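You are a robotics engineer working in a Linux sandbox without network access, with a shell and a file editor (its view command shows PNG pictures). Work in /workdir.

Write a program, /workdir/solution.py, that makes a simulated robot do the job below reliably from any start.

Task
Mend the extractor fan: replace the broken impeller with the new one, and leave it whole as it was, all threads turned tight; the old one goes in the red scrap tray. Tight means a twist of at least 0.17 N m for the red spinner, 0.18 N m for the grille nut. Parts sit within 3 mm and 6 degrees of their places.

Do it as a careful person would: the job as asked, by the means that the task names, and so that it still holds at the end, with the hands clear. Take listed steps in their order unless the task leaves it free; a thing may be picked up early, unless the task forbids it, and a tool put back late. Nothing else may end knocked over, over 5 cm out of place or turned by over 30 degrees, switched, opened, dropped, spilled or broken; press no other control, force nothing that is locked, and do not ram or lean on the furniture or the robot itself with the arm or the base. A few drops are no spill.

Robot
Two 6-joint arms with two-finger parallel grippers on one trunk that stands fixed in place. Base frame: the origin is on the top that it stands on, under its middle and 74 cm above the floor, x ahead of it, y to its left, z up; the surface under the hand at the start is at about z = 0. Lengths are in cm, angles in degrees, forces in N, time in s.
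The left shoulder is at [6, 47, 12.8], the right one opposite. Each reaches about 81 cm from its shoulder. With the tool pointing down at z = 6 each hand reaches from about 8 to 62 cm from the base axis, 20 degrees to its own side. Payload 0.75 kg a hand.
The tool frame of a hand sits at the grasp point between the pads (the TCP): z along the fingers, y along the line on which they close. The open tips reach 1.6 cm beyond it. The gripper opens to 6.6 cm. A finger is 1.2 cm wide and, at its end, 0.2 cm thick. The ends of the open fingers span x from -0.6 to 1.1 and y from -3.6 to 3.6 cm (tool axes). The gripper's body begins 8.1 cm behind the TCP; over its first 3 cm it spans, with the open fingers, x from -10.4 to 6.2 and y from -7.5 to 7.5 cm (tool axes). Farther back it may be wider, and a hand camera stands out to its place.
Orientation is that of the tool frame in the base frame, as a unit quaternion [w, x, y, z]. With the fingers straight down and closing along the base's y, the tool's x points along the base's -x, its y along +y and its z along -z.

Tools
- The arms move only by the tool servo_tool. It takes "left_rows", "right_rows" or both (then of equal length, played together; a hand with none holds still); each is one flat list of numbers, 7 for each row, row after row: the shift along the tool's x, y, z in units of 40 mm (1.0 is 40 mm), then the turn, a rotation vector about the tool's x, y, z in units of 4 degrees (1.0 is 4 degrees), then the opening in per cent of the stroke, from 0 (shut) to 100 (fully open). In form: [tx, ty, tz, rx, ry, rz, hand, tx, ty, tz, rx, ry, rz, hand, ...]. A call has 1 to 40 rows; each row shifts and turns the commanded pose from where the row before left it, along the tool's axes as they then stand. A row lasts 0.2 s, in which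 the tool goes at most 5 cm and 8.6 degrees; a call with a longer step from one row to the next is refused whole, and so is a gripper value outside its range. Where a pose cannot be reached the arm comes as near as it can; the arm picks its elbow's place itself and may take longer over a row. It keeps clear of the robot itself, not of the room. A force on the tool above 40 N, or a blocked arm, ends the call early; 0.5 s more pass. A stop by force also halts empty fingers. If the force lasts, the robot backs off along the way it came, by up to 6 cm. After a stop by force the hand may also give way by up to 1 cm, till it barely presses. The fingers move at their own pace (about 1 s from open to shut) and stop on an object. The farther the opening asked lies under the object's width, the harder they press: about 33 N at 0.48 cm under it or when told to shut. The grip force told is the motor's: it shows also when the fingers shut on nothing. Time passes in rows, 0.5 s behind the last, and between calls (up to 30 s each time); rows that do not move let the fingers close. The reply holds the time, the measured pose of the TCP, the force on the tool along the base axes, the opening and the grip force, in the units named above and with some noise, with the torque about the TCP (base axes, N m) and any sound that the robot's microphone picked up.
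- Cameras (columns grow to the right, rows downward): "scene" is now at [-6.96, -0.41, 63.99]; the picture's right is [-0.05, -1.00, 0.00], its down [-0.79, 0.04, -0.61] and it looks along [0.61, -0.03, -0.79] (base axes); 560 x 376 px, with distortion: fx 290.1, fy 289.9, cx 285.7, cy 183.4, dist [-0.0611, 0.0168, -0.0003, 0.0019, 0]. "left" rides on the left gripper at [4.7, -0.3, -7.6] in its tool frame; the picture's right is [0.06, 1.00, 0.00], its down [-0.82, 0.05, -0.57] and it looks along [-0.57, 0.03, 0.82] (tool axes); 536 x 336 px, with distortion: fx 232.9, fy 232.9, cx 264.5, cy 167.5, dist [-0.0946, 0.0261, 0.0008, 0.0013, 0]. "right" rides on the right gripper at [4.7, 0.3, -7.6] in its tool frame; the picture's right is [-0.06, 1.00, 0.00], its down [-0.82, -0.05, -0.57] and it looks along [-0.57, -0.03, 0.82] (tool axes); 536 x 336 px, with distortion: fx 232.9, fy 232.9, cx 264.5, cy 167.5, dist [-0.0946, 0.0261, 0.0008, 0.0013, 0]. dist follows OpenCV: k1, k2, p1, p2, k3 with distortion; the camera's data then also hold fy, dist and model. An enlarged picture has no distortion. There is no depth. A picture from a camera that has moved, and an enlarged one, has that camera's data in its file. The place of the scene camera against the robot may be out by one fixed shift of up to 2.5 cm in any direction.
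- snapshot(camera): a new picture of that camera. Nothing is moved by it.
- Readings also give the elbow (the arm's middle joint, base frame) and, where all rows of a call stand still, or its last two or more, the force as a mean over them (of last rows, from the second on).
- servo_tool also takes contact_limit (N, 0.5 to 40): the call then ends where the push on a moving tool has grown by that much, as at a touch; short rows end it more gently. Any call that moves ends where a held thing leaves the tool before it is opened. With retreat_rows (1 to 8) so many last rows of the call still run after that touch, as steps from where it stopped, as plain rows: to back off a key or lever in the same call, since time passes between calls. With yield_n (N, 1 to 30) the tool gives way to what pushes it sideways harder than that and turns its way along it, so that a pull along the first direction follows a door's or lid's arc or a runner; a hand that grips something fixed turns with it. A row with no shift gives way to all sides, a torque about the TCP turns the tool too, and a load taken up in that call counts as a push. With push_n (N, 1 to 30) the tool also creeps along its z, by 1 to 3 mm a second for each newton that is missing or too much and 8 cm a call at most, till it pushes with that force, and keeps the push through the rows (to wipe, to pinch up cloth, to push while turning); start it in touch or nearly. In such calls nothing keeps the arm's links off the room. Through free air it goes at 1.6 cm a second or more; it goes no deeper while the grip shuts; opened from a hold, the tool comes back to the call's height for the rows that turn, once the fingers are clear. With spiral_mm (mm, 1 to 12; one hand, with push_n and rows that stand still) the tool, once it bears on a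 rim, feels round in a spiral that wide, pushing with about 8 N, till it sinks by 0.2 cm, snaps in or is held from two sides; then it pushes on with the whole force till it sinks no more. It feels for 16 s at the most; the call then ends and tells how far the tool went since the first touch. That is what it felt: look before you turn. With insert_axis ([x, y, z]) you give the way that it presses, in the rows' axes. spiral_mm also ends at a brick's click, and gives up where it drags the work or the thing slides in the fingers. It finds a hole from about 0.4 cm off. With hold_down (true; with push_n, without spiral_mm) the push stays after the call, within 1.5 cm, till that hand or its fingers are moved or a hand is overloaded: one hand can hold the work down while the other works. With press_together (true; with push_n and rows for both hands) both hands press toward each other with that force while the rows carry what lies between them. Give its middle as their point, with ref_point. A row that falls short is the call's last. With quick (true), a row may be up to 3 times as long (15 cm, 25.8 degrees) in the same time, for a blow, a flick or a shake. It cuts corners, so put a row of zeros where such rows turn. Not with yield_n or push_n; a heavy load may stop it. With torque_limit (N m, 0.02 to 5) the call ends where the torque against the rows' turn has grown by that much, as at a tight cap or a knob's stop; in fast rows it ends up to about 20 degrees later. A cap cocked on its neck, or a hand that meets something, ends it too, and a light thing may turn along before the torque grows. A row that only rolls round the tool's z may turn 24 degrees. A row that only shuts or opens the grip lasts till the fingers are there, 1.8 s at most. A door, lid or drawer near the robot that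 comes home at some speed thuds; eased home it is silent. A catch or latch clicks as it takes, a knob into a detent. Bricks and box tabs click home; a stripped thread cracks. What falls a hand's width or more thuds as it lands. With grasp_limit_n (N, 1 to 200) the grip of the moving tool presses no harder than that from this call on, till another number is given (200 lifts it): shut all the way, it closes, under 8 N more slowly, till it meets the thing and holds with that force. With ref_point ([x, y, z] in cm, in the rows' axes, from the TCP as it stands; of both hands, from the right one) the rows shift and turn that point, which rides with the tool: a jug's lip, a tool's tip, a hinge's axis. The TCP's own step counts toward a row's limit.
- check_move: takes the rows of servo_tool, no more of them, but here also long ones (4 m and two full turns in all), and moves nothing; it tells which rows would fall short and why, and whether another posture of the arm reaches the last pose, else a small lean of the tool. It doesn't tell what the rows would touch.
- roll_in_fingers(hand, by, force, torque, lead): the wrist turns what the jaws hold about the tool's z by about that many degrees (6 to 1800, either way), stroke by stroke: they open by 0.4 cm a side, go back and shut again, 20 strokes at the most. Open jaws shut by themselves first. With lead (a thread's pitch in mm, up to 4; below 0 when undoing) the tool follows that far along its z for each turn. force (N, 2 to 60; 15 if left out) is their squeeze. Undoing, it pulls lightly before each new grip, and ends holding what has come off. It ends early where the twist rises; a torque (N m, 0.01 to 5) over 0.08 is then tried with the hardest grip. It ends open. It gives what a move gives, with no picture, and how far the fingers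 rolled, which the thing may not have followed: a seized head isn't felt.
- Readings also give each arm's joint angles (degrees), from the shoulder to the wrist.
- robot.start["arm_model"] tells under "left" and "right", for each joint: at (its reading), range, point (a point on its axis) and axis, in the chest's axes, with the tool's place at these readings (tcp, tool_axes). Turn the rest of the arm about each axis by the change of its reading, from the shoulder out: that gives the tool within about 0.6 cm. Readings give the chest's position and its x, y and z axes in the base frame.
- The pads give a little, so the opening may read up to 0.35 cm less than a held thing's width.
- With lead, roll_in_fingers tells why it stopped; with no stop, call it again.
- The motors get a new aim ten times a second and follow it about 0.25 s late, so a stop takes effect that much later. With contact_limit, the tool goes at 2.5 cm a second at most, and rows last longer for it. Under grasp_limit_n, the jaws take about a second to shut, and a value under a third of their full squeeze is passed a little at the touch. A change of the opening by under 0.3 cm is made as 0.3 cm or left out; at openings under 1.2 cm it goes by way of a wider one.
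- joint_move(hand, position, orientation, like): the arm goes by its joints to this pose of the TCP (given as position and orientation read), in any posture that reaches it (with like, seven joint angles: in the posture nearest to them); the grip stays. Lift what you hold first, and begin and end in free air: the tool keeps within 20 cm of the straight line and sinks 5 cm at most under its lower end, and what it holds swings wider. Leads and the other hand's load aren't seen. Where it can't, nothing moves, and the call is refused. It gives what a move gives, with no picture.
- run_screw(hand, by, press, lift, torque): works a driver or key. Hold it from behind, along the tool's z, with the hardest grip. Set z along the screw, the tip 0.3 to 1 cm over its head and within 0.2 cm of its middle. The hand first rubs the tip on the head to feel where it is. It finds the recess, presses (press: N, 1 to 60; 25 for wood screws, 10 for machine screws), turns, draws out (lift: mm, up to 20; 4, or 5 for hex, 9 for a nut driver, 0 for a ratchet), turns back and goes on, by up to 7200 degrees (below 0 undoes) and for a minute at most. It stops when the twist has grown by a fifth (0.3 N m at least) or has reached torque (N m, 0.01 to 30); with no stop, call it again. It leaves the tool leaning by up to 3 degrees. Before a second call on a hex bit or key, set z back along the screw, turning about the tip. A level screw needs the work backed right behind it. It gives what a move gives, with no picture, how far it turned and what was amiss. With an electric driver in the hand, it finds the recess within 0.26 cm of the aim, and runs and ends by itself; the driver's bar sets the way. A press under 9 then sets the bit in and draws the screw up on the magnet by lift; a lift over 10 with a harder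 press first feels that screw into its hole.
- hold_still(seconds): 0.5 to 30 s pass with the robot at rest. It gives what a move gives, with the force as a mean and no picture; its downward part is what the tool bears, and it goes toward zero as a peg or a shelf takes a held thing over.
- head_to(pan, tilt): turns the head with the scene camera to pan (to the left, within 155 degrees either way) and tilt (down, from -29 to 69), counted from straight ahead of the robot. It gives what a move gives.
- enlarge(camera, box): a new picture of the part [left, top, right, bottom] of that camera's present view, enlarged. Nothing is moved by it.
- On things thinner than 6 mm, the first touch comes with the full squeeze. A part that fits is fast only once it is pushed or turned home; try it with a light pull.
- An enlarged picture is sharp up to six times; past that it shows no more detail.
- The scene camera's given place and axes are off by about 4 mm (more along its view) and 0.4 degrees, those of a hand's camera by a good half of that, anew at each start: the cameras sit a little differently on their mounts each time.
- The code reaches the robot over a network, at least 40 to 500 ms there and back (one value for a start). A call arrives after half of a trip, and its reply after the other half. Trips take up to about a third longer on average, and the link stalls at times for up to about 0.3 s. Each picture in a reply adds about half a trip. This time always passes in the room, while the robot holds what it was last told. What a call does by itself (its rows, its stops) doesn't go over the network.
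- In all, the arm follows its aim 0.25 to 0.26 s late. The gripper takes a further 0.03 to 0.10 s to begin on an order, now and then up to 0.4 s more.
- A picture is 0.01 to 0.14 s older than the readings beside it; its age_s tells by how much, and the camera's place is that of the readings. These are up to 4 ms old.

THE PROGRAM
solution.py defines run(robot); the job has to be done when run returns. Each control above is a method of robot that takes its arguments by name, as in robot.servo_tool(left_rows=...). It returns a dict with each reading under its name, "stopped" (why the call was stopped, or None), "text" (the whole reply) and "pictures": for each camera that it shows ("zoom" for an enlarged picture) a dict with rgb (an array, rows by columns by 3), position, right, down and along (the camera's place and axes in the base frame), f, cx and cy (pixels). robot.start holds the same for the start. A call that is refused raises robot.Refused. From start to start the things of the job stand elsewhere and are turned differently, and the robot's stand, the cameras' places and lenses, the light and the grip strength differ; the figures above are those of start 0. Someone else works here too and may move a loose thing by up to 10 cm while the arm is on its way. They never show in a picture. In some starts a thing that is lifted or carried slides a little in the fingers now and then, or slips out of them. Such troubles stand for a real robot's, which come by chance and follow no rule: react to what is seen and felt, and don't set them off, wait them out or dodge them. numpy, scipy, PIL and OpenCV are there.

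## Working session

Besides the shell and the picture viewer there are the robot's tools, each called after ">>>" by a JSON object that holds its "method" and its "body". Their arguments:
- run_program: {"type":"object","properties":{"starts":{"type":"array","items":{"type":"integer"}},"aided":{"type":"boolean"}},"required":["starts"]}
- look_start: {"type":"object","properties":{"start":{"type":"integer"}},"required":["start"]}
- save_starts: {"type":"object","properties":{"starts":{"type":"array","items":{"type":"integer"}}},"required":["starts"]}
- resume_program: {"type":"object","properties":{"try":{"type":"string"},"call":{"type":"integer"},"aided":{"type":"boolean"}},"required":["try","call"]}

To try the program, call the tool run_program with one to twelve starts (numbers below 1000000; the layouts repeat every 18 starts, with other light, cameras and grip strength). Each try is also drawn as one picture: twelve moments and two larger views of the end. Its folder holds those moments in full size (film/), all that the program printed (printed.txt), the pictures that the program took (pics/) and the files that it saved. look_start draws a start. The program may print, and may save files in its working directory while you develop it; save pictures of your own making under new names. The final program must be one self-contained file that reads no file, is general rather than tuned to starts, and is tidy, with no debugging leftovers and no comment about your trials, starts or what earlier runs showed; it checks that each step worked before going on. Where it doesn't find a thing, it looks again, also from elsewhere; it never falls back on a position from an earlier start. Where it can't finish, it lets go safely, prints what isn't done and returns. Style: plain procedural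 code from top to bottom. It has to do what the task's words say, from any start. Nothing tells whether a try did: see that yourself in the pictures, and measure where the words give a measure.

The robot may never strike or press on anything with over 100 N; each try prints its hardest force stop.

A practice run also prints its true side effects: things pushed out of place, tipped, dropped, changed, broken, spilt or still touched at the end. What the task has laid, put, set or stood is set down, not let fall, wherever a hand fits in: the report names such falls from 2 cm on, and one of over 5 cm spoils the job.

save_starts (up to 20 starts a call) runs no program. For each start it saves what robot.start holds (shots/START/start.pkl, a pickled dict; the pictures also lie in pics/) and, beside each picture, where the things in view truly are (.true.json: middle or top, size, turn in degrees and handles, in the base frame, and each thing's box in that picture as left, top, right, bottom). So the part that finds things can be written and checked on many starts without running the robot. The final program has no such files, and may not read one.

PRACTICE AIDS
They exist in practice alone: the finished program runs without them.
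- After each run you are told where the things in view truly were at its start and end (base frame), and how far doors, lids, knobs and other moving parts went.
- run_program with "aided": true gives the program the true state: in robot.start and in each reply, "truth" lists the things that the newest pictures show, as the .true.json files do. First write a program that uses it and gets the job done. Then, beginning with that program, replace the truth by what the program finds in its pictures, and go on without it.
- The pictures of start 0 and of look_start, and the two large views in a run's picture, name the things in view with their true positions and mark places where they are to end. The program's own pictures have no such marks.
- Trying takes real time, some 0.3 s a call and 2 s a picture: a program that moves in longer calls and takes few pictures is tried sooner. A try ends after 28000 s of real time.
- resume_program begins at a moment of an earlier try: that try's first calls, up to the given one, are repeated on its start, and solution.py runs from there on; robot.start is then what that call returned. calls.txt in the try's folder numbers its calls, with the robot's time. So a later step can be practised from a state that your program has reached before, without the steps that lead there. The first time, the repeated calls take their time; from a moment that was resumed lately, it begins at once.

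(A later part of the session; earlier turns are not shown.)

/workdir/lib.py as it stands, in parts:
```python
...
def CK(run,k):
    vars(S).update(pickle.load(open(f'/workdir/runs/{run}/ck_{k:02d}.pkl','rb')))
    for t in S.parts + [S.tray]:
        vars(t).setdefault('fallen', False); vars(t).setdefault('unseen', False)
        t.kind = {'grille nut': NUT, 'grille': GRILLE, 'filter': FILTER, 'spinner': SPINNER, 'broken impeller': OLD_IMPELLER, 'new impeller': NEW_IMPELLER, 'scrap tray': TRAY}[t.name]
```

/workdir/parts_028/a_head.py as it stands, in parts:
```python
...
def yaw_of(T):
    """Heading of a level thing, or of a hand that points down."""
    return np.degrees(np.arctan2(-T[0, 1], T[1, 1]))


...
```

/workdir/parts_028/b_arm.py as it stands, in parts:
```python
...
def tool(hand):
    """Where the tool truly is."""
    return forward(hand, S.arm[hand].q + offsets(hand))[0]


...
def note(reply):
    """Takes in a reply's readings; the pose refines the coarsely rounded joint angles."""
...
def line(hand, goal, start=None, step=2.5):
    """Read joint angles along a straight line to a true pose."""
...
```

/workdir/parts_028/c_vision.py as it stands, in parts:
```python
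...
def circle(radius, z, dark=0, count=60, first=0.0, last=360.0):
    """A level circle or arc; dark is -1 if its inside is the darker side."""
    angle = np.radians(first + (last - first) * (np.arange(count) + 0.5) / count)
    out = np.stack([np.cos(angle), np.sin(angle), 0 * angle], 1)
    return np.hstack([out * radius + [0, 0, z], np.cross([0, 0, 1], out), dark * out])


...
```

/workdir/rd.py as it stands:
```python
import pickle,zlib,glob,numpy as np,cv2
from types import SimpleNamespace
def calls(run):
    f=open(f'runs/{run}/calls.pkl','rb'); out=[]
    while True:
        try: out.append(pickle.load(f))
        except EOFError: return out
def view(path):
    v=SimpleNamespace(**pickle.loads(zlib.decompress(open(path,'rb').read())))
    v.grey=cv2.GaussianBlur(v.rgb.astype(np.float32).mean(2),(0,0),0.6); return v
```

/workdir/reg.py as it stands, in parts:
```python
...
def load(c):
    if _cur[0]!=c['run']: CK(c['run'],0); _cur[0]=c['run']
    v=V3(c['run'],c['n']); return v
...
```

View /workdir/tmp/a.png

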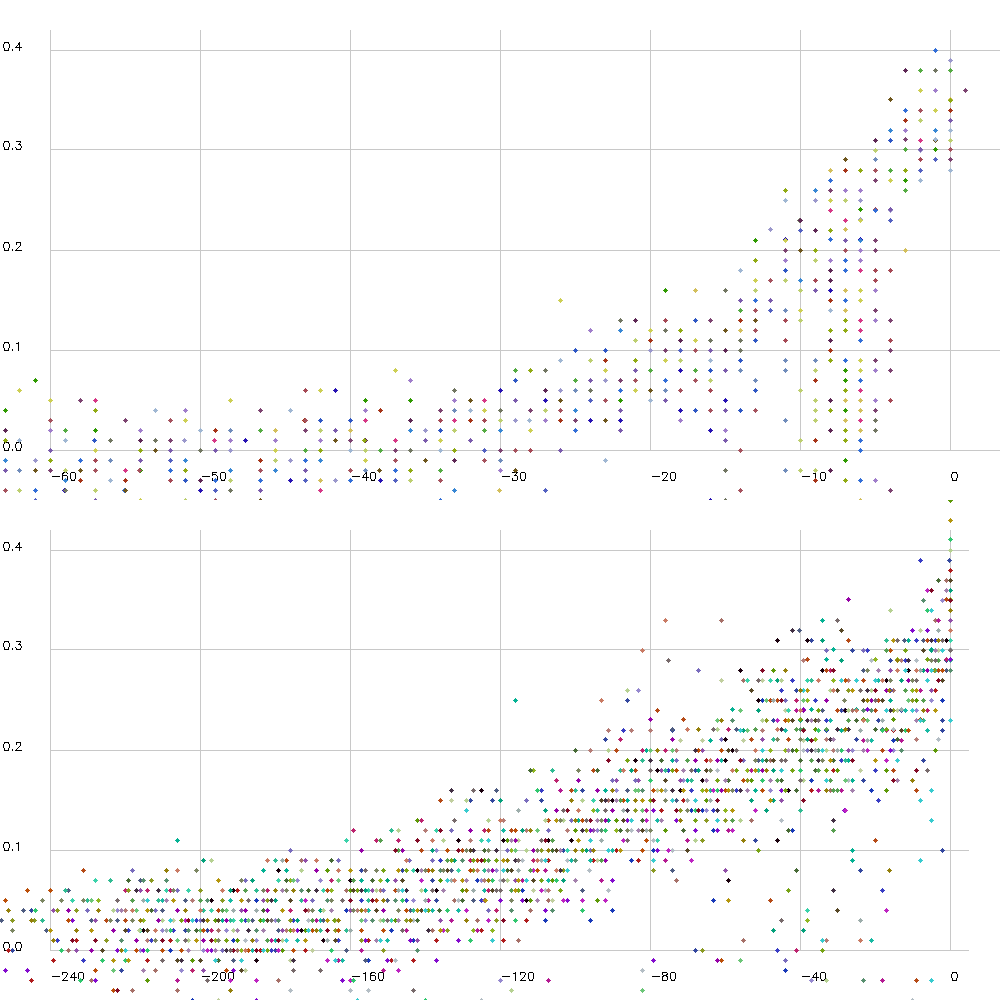

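```bash
cd /workdir && cat > tmp/tq2.py <<'E'
import pickle,numpy as np,cv2
out=[o for o in pickle.load(open('tmp/tq.pkl','rb')) if o[1]!=7]
out.sort(key=lambda o:o[3]-o[2])
ims=[]
for o in out[:8]+out[20:24]+out[-4:]:
    im=np.full((250,330,3),255,np.uint8); d=o[3]-o[2]
    def P(a,t): return int(20+(a+70)),int(220-t*450)
    for t in np.arange(0,.45,.1): cv2.line(im,P(-70,t),P(230,t),(200,200,200))
    for a in range(-50,201,50): cv2.line(im,P(a,0),P(a,.42),(200,200,200) if a else (0,0,0))
    cv2.line(im,P(0,0),P(200,.37),(0,180,0))
    for a,t in zip(o[4],o[5]): cv2.circle(im,P(a+d,t),2,(200,0,0),-1)
    cv2.putText(im,'%s/%d d=%d'%(o[0],o[1],d),(5,14),0,.5,(0,0,0)); ims.append(im)
cv2.imwrite('tmp/a.png',np.vstack([np.hstack(ims[i:i+4]) for i in range(0,16,4)]))
print([int(o[3]-o[2]) for o in out])
A=np.concatenate([o[4]+o[3]-o[2] for o in out]); T=np.concatenate([o[5] for o in out])
print([(a,round(float(np.median(T[(A>=a-10)&(A<a+10)])),3)) for a in range(-80,201,20)])
E
python3 tmp/tq2.py
```

```text
[111, 115, 130, 136, 137, 138, 143, 144, 144, 145, 145, 145, 145, 148, 148, 150, 150, 150, 153, 154, 155, 155, 155, 155, 156, 156, 158, 159, 159, 159, 159, 160, 160, 160, 161, 163, 163, 165, 166, 167, 169, 193, 194, 204, 205, 213]
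[(-80, 0.01), (-60, 0.02), (-40, 0.03), (-20, 0.03), (0, 0.05), (20, 0.07), (40, 0.09), (60, 0.13), (80, 0.16), (100, 0.19), (120, 0.21), (140, 0.25), (160, 0.28), (180, 0.25), (200, 0.285)]
```

View /workdir/tmp/a.png

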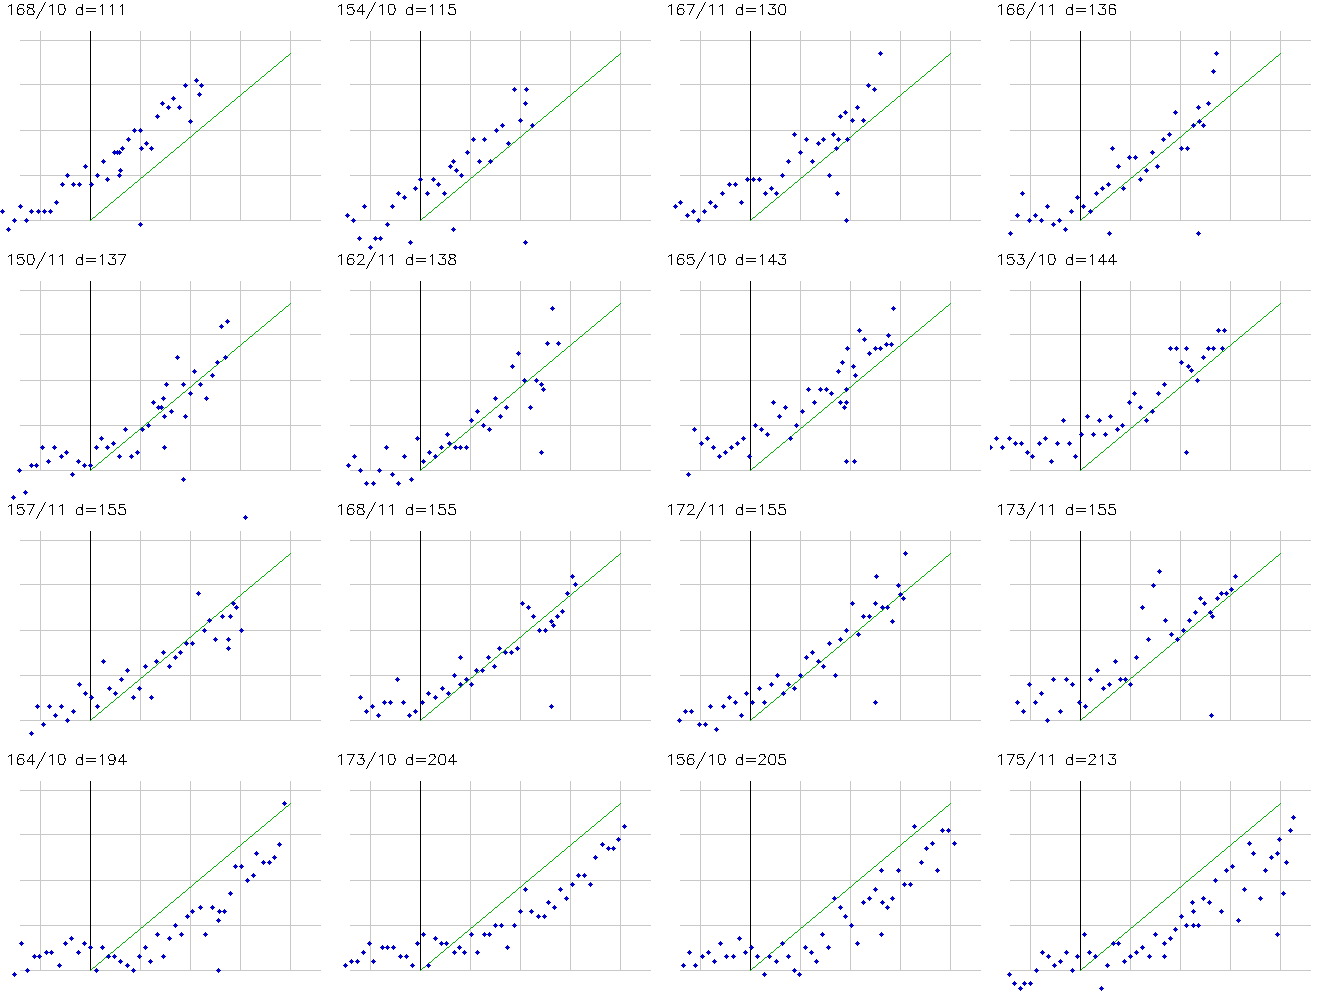

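```bash
cd /workdir && cat > tmp/tq3.py <<'E'
import sys; sys.path.insert(0,'.')
from lib import *
import re
run,k=sys.argv[1],int(sys.argv[2]); CK(run,k)
c={n:r for n,_,_,r in calls(run)}; kk=-1; rows=[]
for l in open(f'runs/{run}/log.txt'):
    w=l.split()
    if len(w)>2 and w[1]=='=====': kk=int(w[2]); continue
    if kk==k and len(w)>1 and w[1] in('felt_twist','twist_stroke'):
        n=int(w[0]); r=c[n]; note(r); T=tool('left')
        if w[1]=='twist_stroke': rows.append('--- stroke end'); continue
        t=r['truth']; o=sorted([o for o in t if 'grille nut' in o['name'] and 'centre' in o],key=lambda o:np.linalg.norm(np.array(o['centre'][:2])-T[:2,3]))[0]; h=[o for o in t if 'housing' in o['name'] and 'centre' in o][0]
        rows.append('%d M%s F%s gap%.2f tool%s y%.0f nut%s y%d hous y%d t%d'%(n,r['left_moment'],np.round(r['left_wrist_force']).astype(int),r['left_finger_gap'],np.round(T[:3,3],2),yaw_of(T),o['centre'],o['yaw']-h['yaw'],h['yaw'],h['tilt']))
a,b=int(sys.argv[3]),int(sys.argv[4]); print('\n'.join(rows[a:b]))
E
python3 tmp/tq3.py 027_start173 11 27 58
```

```text
1335 M[-0.1, -0.1, 0.15] F[ 0  0 -1] gap2.32 tool[28.88 18.   11.49] y101 nut[28.9, 17.4, 10.3] y28 hous y-87 t0
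1336 M[-0.01, 0.28, 0.15] F[ 1 -2  0] gap2.32 tool[28.89 18.01 11.48] y95 nut[28.9, 17.4, 10.3] y23 hous y-87 t0
1337 M[-0.22, 0.17, 0.14] F[ 0  0 -1] gap2.32 tool[28.92 18.02 11.49] y89 nut[28.9, 17.5, 10.3] y18 hous y-87 t0
1338 M[-0.02, 0.2, 0.2] F[2 0 0] gap2.29 tool[28.96 18.03 11.49] y83 nut[28.9, 17.5, 10.3] y12 hous y-87 t0
1339 M[0.03, -0.02, 0.31] F[0 1 0] gap2.29 tool[28.98 18.03 11.49] y77 nut[28.9, 17.5, 10.3] y6 hous y-87 t0
1340 M[-0.21, 0.11, 0.24] F[0 0 0] gap2.29 tool[28.98 18.03 11.47] y71 nut[28.9, 17.5, 10.3] y0 hous y-87 t0
1341 M[0.15, 0.11, 0.36] F[ 1  0 -1] gap2.29 tool[29.02 18.04 11.48] y65 nut[28.9, 17.5, 10.3] y-5 hous y-87 t0
1342 M[0.07, 0.0, 0.39] F[-1  2  0] gap2.29 tool[29.04 18.02 11.5 ] y59 nut[28.9, 17.5, 10.3] y-11 hous y-87 t0
1343 M[-0.19, -0.01, 0.28] F[0 1 0] gap2.29 tool[29.09 18.03 11.5 ] y53 nut[28.9, 17.5, 10.3] y-17 hous y-87 t0
1344 M[-0.06, 0.06, 0.25] F[0 0 0] gap2.29 tool[29.11 18.02 11.49] y47 nut[29.0, 17.5, 10.3] y-23 hous y-87 t0
1345 M[-0.14, -0.01, 0.24] F[1 0 0] gap2.29 tool[29.12 18.   11.48] y42 nut[28.9, 17.5, 10.3] y-29 hous y-87 t0
1346 M[-0.13, -0.13, 0.26] F[ 2 -1 -1] gap2.32 tool[29.12 17.98 11.49] y36 nut[28.9, 17.5, 10.3] y-35 hous y-87 t0
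1347 M[-0.34, 0.03, 0.28] F[0 1 0] gap2.32 tool[29.13 17.96 11.5 ] y30 nut[28.9, 17.5, 10.3] y-41 hous y-87 t0
1348 M[-0.17, 0.09, 0.3] F[ 1 -1 -1] gap2.32 tool[29.14 17.96 11.49] y23 nut[28.9, 17.6, 10.3] y-47 hous y-87 t0
1349 M[-0.22, -0.09, 0.33] F[ 2 -2  0] gap2.32 tool[29.14 17.94 11.5 ] y18 nut[28.9, 17.6, 10.3] y-52 hous y-87 t0
1350 M[-0.44, -0.05, 0.32] F[0 0 0] gap2.32 tool[29.16 17.93 11.49] y12 nut[29.0, 17.6, 10.3] y-56 hous y-88 t0
1351 M[-0.24, 0.06, 0.3] F[ 2 -2  1] gap2.32 tool[29.16 17.92 11.5 ] y6 nut[29.0, 17.6, 10.3] y-62 hous y-88 t0
--- stroke end
1360 M[-0.11, -0.08, 0.07] F[0 1 1] gap2.35 tool[28.91 18.15 11.45] y101 nut[28.9, 17.6, 10.3] y-63 hous y-87 t0
1361 M[-0.06, 0.01, 0.29] F[1 0 0] gap2.29 tool[29.   18.19 11.44] y95 nut[29.0, 17.7, 10.3] y-64 hous y-88 t0
1362 M[-0.08, 0.23, 0.33] F[0 2 0] gap2.32 tool[29.06 18.23 11.43] y90 nut[29.1, 17.7, 10.3] y-69 hous y-88 t0
1363 M[-0.09, -0.08, 0.34] F[-1  2  1] gap2.32 tool[29.11 18.23 11.43] y84 nut[29.1, 17.7, 10.3] y-73 hous y-89 t0
1364 M[-0.2, -0.19, 0.34] F[0 2 0] gap2.32 tool[29.22 18.25 11.43] y78 nut[29.2, 17.7, 10.3] y-78 hous y-89 t0
1365 M[-0.18, -0.07, 0.35] F[2 0 0] gap2.32 tool[29.37 18.27 11.43] y72 nut[29.3, 17.8, 10.3] y-83 hous y-90 t0
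1366 M[-0.1, -0.02, 0.38] F[2 1 0] gap2.35 tool[29.39 18.25 11.42] y66 nut[29.3, 17.8, 10.3] y-87 hous y-90 t0
--- stroke end
```

```bash
cd /workdir; ls; cat parts/h_threads.py
```

```text
cal1.py
cal2.py
cal3.py
dev
ed.py
fr.py
geo.py
lg.sh
lib.py
m.py
mk.py
mock.py
mock_more.py
mont.py
parts
parts_026
parts_027
parts_028
parts_ctx4
parts_ctx5
parts_ctx7
parts_ctx9
parts_v1
pics
rd.py
reg.py
runs
shots
solution.py
st.py
start0
stats.py
tips.py
tips2.py
tips3.py
tmp
tw.py
vis0.py
vm.py


# ---------------------------------------------------------------- the threads

LEAD = 0.1 / 360            # cm for each degree
SWEEP = 310.0               # the wrist's longest stroke
TIGHT = 0.29                # N m, the twist that is aimed at
TIGHT_ENOUGH = 0.22         # N m, what will do where the fingers slip before that
HOLD_DOWN = 12.0            # N, enough to keep the loose fan from turning


def turn_fan(goal, shift, turn):
    """Turns the closed fan by its handle, as it stands, till it is within shift and turn of goal."""
    hand = S.main
    rest(S.helper)
    find_fan(hand)
    for attempt in range(5):
        error = miss(goal, fan())
        if np.linalg.norm(error[:2]) < max(shift, 0.5 * attempt) and abs(error[5]) < max(turn, 2.5 * attempt):
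            return
        if reach_round(hand, S.grille) and shut(hand, S.grille):
            grasp = inv(fan()) @ tool(hand)
            move(hand, goal @ grasp)
            settle(hand, goal @ grasp, 0.2, 0.3, 3)
            turned = tool(hand) @ inv(grasp)
            S.x[SLOT['fan']] = *turned[:2, 3], yaw_of(turned)
        release(hand, S.grille)
        find_fan(hand)
    raise Trouble('the fan cannot be turned')


def face(thing):
    """Turns the fan so that a nut is on the main hand's side."""
    if thing.kind is NUT:
        turn_fan(level(*S.bench, 0, 0 if thing.seat[1, 3] * SIDE[S.main] > 0 else 180), 1.5, 6)


def steadying_pose():
    """The helper's shut fingers on the grille, leaning back past the other nut and out of the main hand's way.
    They come from the nearer side of that nut, unless the wrist would be nearly straight there."""
    hand, options = S.helper, []
    for side in (-1, 1):
        spot = apply(level(*fan()[:3, 3], wrap(yaw_of(fan()), 180)), [2.5 * side, 2.5 * SIDE[hand], 9.75])
        away = unit([-0.36 * side, -SIDE[hand], 0])
        R = rot(50 * np.cross(away, UP)) @ down(spot, heading(away) + 90 * SIDE[hand])[:3, :3]
        options.append(within_reach(hand, frame(spot - TIP * R[:, 2], R)))
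    q = posture(hand, options[0])
    return options[int(q is None or q[4] < 20)]


def steady(thing):
    """While a nut is turned hard, the helper holds the fan down."""
    if thing.kind is NUT:
        goal = steadying_pose()
        travel(S.helper, raised(goal, 3.5), 0)
        settle(S.helper, raised(goal, 1.3), 0.2, 0.3, 3)
        sink(S.helper, raised(goal, -1.0))
        press(S.helper, HOLD_DOWN)


def unsteady(thing):
    if thing.kind is NUT:
        stay(S.helper)
        move(S.helper, within_reach(S.helper, raised(tool(S.helper), 3.5)), step=0.7)
        rest(S.helper)


def wrist(hand):
    """The wrist's roll, clockwise."""
    return -SIDE[hand] * S.arm[hand].command[5]


def roll_to(hand, angle):
    roll(hand, angle - wrist(hand))


def see_knob(hand, thing):
    """Measures a knob on its thread, and the fan about it.  Gives its place and how high it stands over its seat;
    where only the fan shows well, that tells the place."""
    view = view_past(hand)
    fit = search(view, thing.kind, place(thing)[:3, 3], 1.8, spread=(1, 1, 0.2, 0.1, 0.1, 6), keep=3)
    if fit is None:
        return track_fan(view, place(thing)[:3, 3]) and place(thing)[:3, 3], thing.rise
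    S.x[SLOT['fan']][:2] += miss(fit.pose, place(thing))[:2]
    housing = track_fan(view, fit.pose[:3, 3])
    return fit.pose[:3, 3], miss(fit.pose, (housing.pose if housing else fan()) @ thing.seat)[2]


def grip_knob(hand, thing, push, aside=0.0):
    """Grips a knob on its thread and leans on it.  The wrist's axis is on the thread's, or so far aside."""
    at, _ = see_knob(hand, thing)
    if at is None:
        return False
    goal = down((at[0], at[1], place(thing)[2, 3] + thing.kind.grip), yaw_of(tool(hand))) @ frame((-aside, 0, 0))
    settle(hand, goal, 0.07, 0.15, 4)
    if shut(hand, thing):
        return not push or press(hand, push)
    if gap(hand) < 0.5 and not thing.tight:                     # it has fallen off its thread
        mislay(thing, place(thing))
    return False


def ungrip(hand, thing):
    stay(hand, thing.kind.width + 2.6, 3)


def loosen(hand, thing):
    """The first half turn, with the fan held down.  Short strokes keep the hand's motor away from the helper."""
    for stroke in range(2):
        roll_to(hand, 45 - 110 * SIDE[hand])
        if stroke == 0:
            steady(thing)
        thing.tight = not (grip_knob(hand, thing, thing.kind.push, PAD) and roll(hand, -95, rate=6))
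        ungrip(hand, thing)
        if thing.tight:
            break
        thing.rise += 95 * LEAD
    unsteady(thing)


def comes_off(hand, thing):
    """Tries whether the gripped knob can be lifted without the fan."""
    T, seat = tool(hand), thing.seat[:3, 3]
    move(hand, raised(T, 1.0), step=0.25)
    fit = track_fan(view_past(hand), apply(fan(), seat))
    if fit and apply(fit.pose, seat)[2] - seat[2] < 0.35:
        thing.rise += tool(hand)[2, 3] - T[2, 3]
        return True
    sink(hand, T)
    return False


def unscrew(hand, thing):
    """Begins with the open fingers round the knob, and ends holding it, clear of its thread."""
    if thing.tight:
        loosen(hand, thing)
    for _ in range(0 if thing.tight else 14):
        roll_to(hand, SWEEP / 2)
        if not grip_knob(hand, thing, thing.kind.push):
            return False
        roll(hand, -SWEEP)
        thing.rise += SWEEP * LEAD
        free, thing.rise = thing.rise > thing.kind.travel + 0.02, min(thing.rise, thing.kind.travel)
        if free and comes_off(hand, thing):
            return True
        ungrip(hand, thing)
    return False


def run_down(hand, thing):
    """Turns a knob down its thread to just short of its seat, where the loose fan would begin to turn along.
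    False if the thread doesn't take."""
    while thing.rise > 80 * LEAD:
        by = min(SWEEP, thing.rise / LEAD - 70)
        roll_to(hand, -SWEEP / 2)
        if not grip_knob(hand, thing, max(3.0, thing.kind.push)):
            return False
        before = wrist(hand)
        free = roll(hand, by, rate=16, torque_limit=0.15)
        thing.rise -= (wrist(hand) - before) * LEAD
        ungrip(hand, thing)
        if not free and thing.rise < 250 * LEAD:
            break
        if not free and wrist(hand) - before < 60:
            return False
    if see_knob(hand, thing)[1] > 0.42:
        thing.rise = thing.kind.travel
    return thing.rise < thing.kind.travel


def felt_twist(hand, by):
    roll(hand, by, rate=3.1, pause=2)
    return S.now[hand + '_moment'][2]


def twist_stroke(hand, thing, idle):
    """Turns the gripped knob on in small steps till it is tight.  Gives the greatest twist beyond the idle one."""
    felt, most = [], 0.0
    while most < TIGHT and len(felt) * thing.kind.notch < 100 and gap(hand) > thing.kind.width - 0.2:
        felt.append(felt_twist(hand, thing.kind.notch) - idle)
        most = max(most, sum(felt[-3:]) / 3)
    return most


def tighten(hand, thing):
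    """Tightens a knob with the fan held down.  The wrist's own friction is felt first, with open fingers."""
    begin, twists = -50 - 110 * SIDE[hand], []
    roll_to(hand, begin)
    steady(thing)
    idle = np.mean([felt_twist(hand, 9) for _ in range(9)][1:]) + 0.003 * thing.kind.push
    while len(twists) < 12 and max(twists, default=0) < TIGHT and sum(np.greater(twists, TIGHT_ENOUGH)) < 4:
        roll_to(hand, begin)
        twists.append(twist_stroke(hand, thing, idle) if grip_knob(hand, thing, thing.kind.push, PAD) else 0.0)
        ungrip(hand, thing)
    unsteady(thing)
    thing.rise, thing.tight = 0.0, True
    print('The %s has been turned on with %.2f N m.' % (thing.name, max(twists)))
    return max(twists) > TIGHT_ENOUGH


def screw_on(hand, thing):
    """Screws a knob tight that rests on its thread."""
    for stage in (run_down, tighten):
        if stage is tighten:
            face(thing)
        if not any(reach_round(hand, thing) for _ in range(3)):
            return False
        done = stage(hand, thing)
        release(hand, thing)
        if not done:
            return False
    return True
```

```bash
cd /workdir; ls runs | tail -30
```

```text
026_start156
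026_start157
026_start158
026_start159
026_start162
026_start163
027_start164
027_start165
027_start166
027_start167
027_start168
027_start169
027_start170
027_start171
027_start172
027_start173
027_start174
027_start175
028_start212
028_start213
028_start214
028_start215
028_start216
028_start217
028_start218
028_start219
028_start220
028_start221
028_start222
028_start223
```

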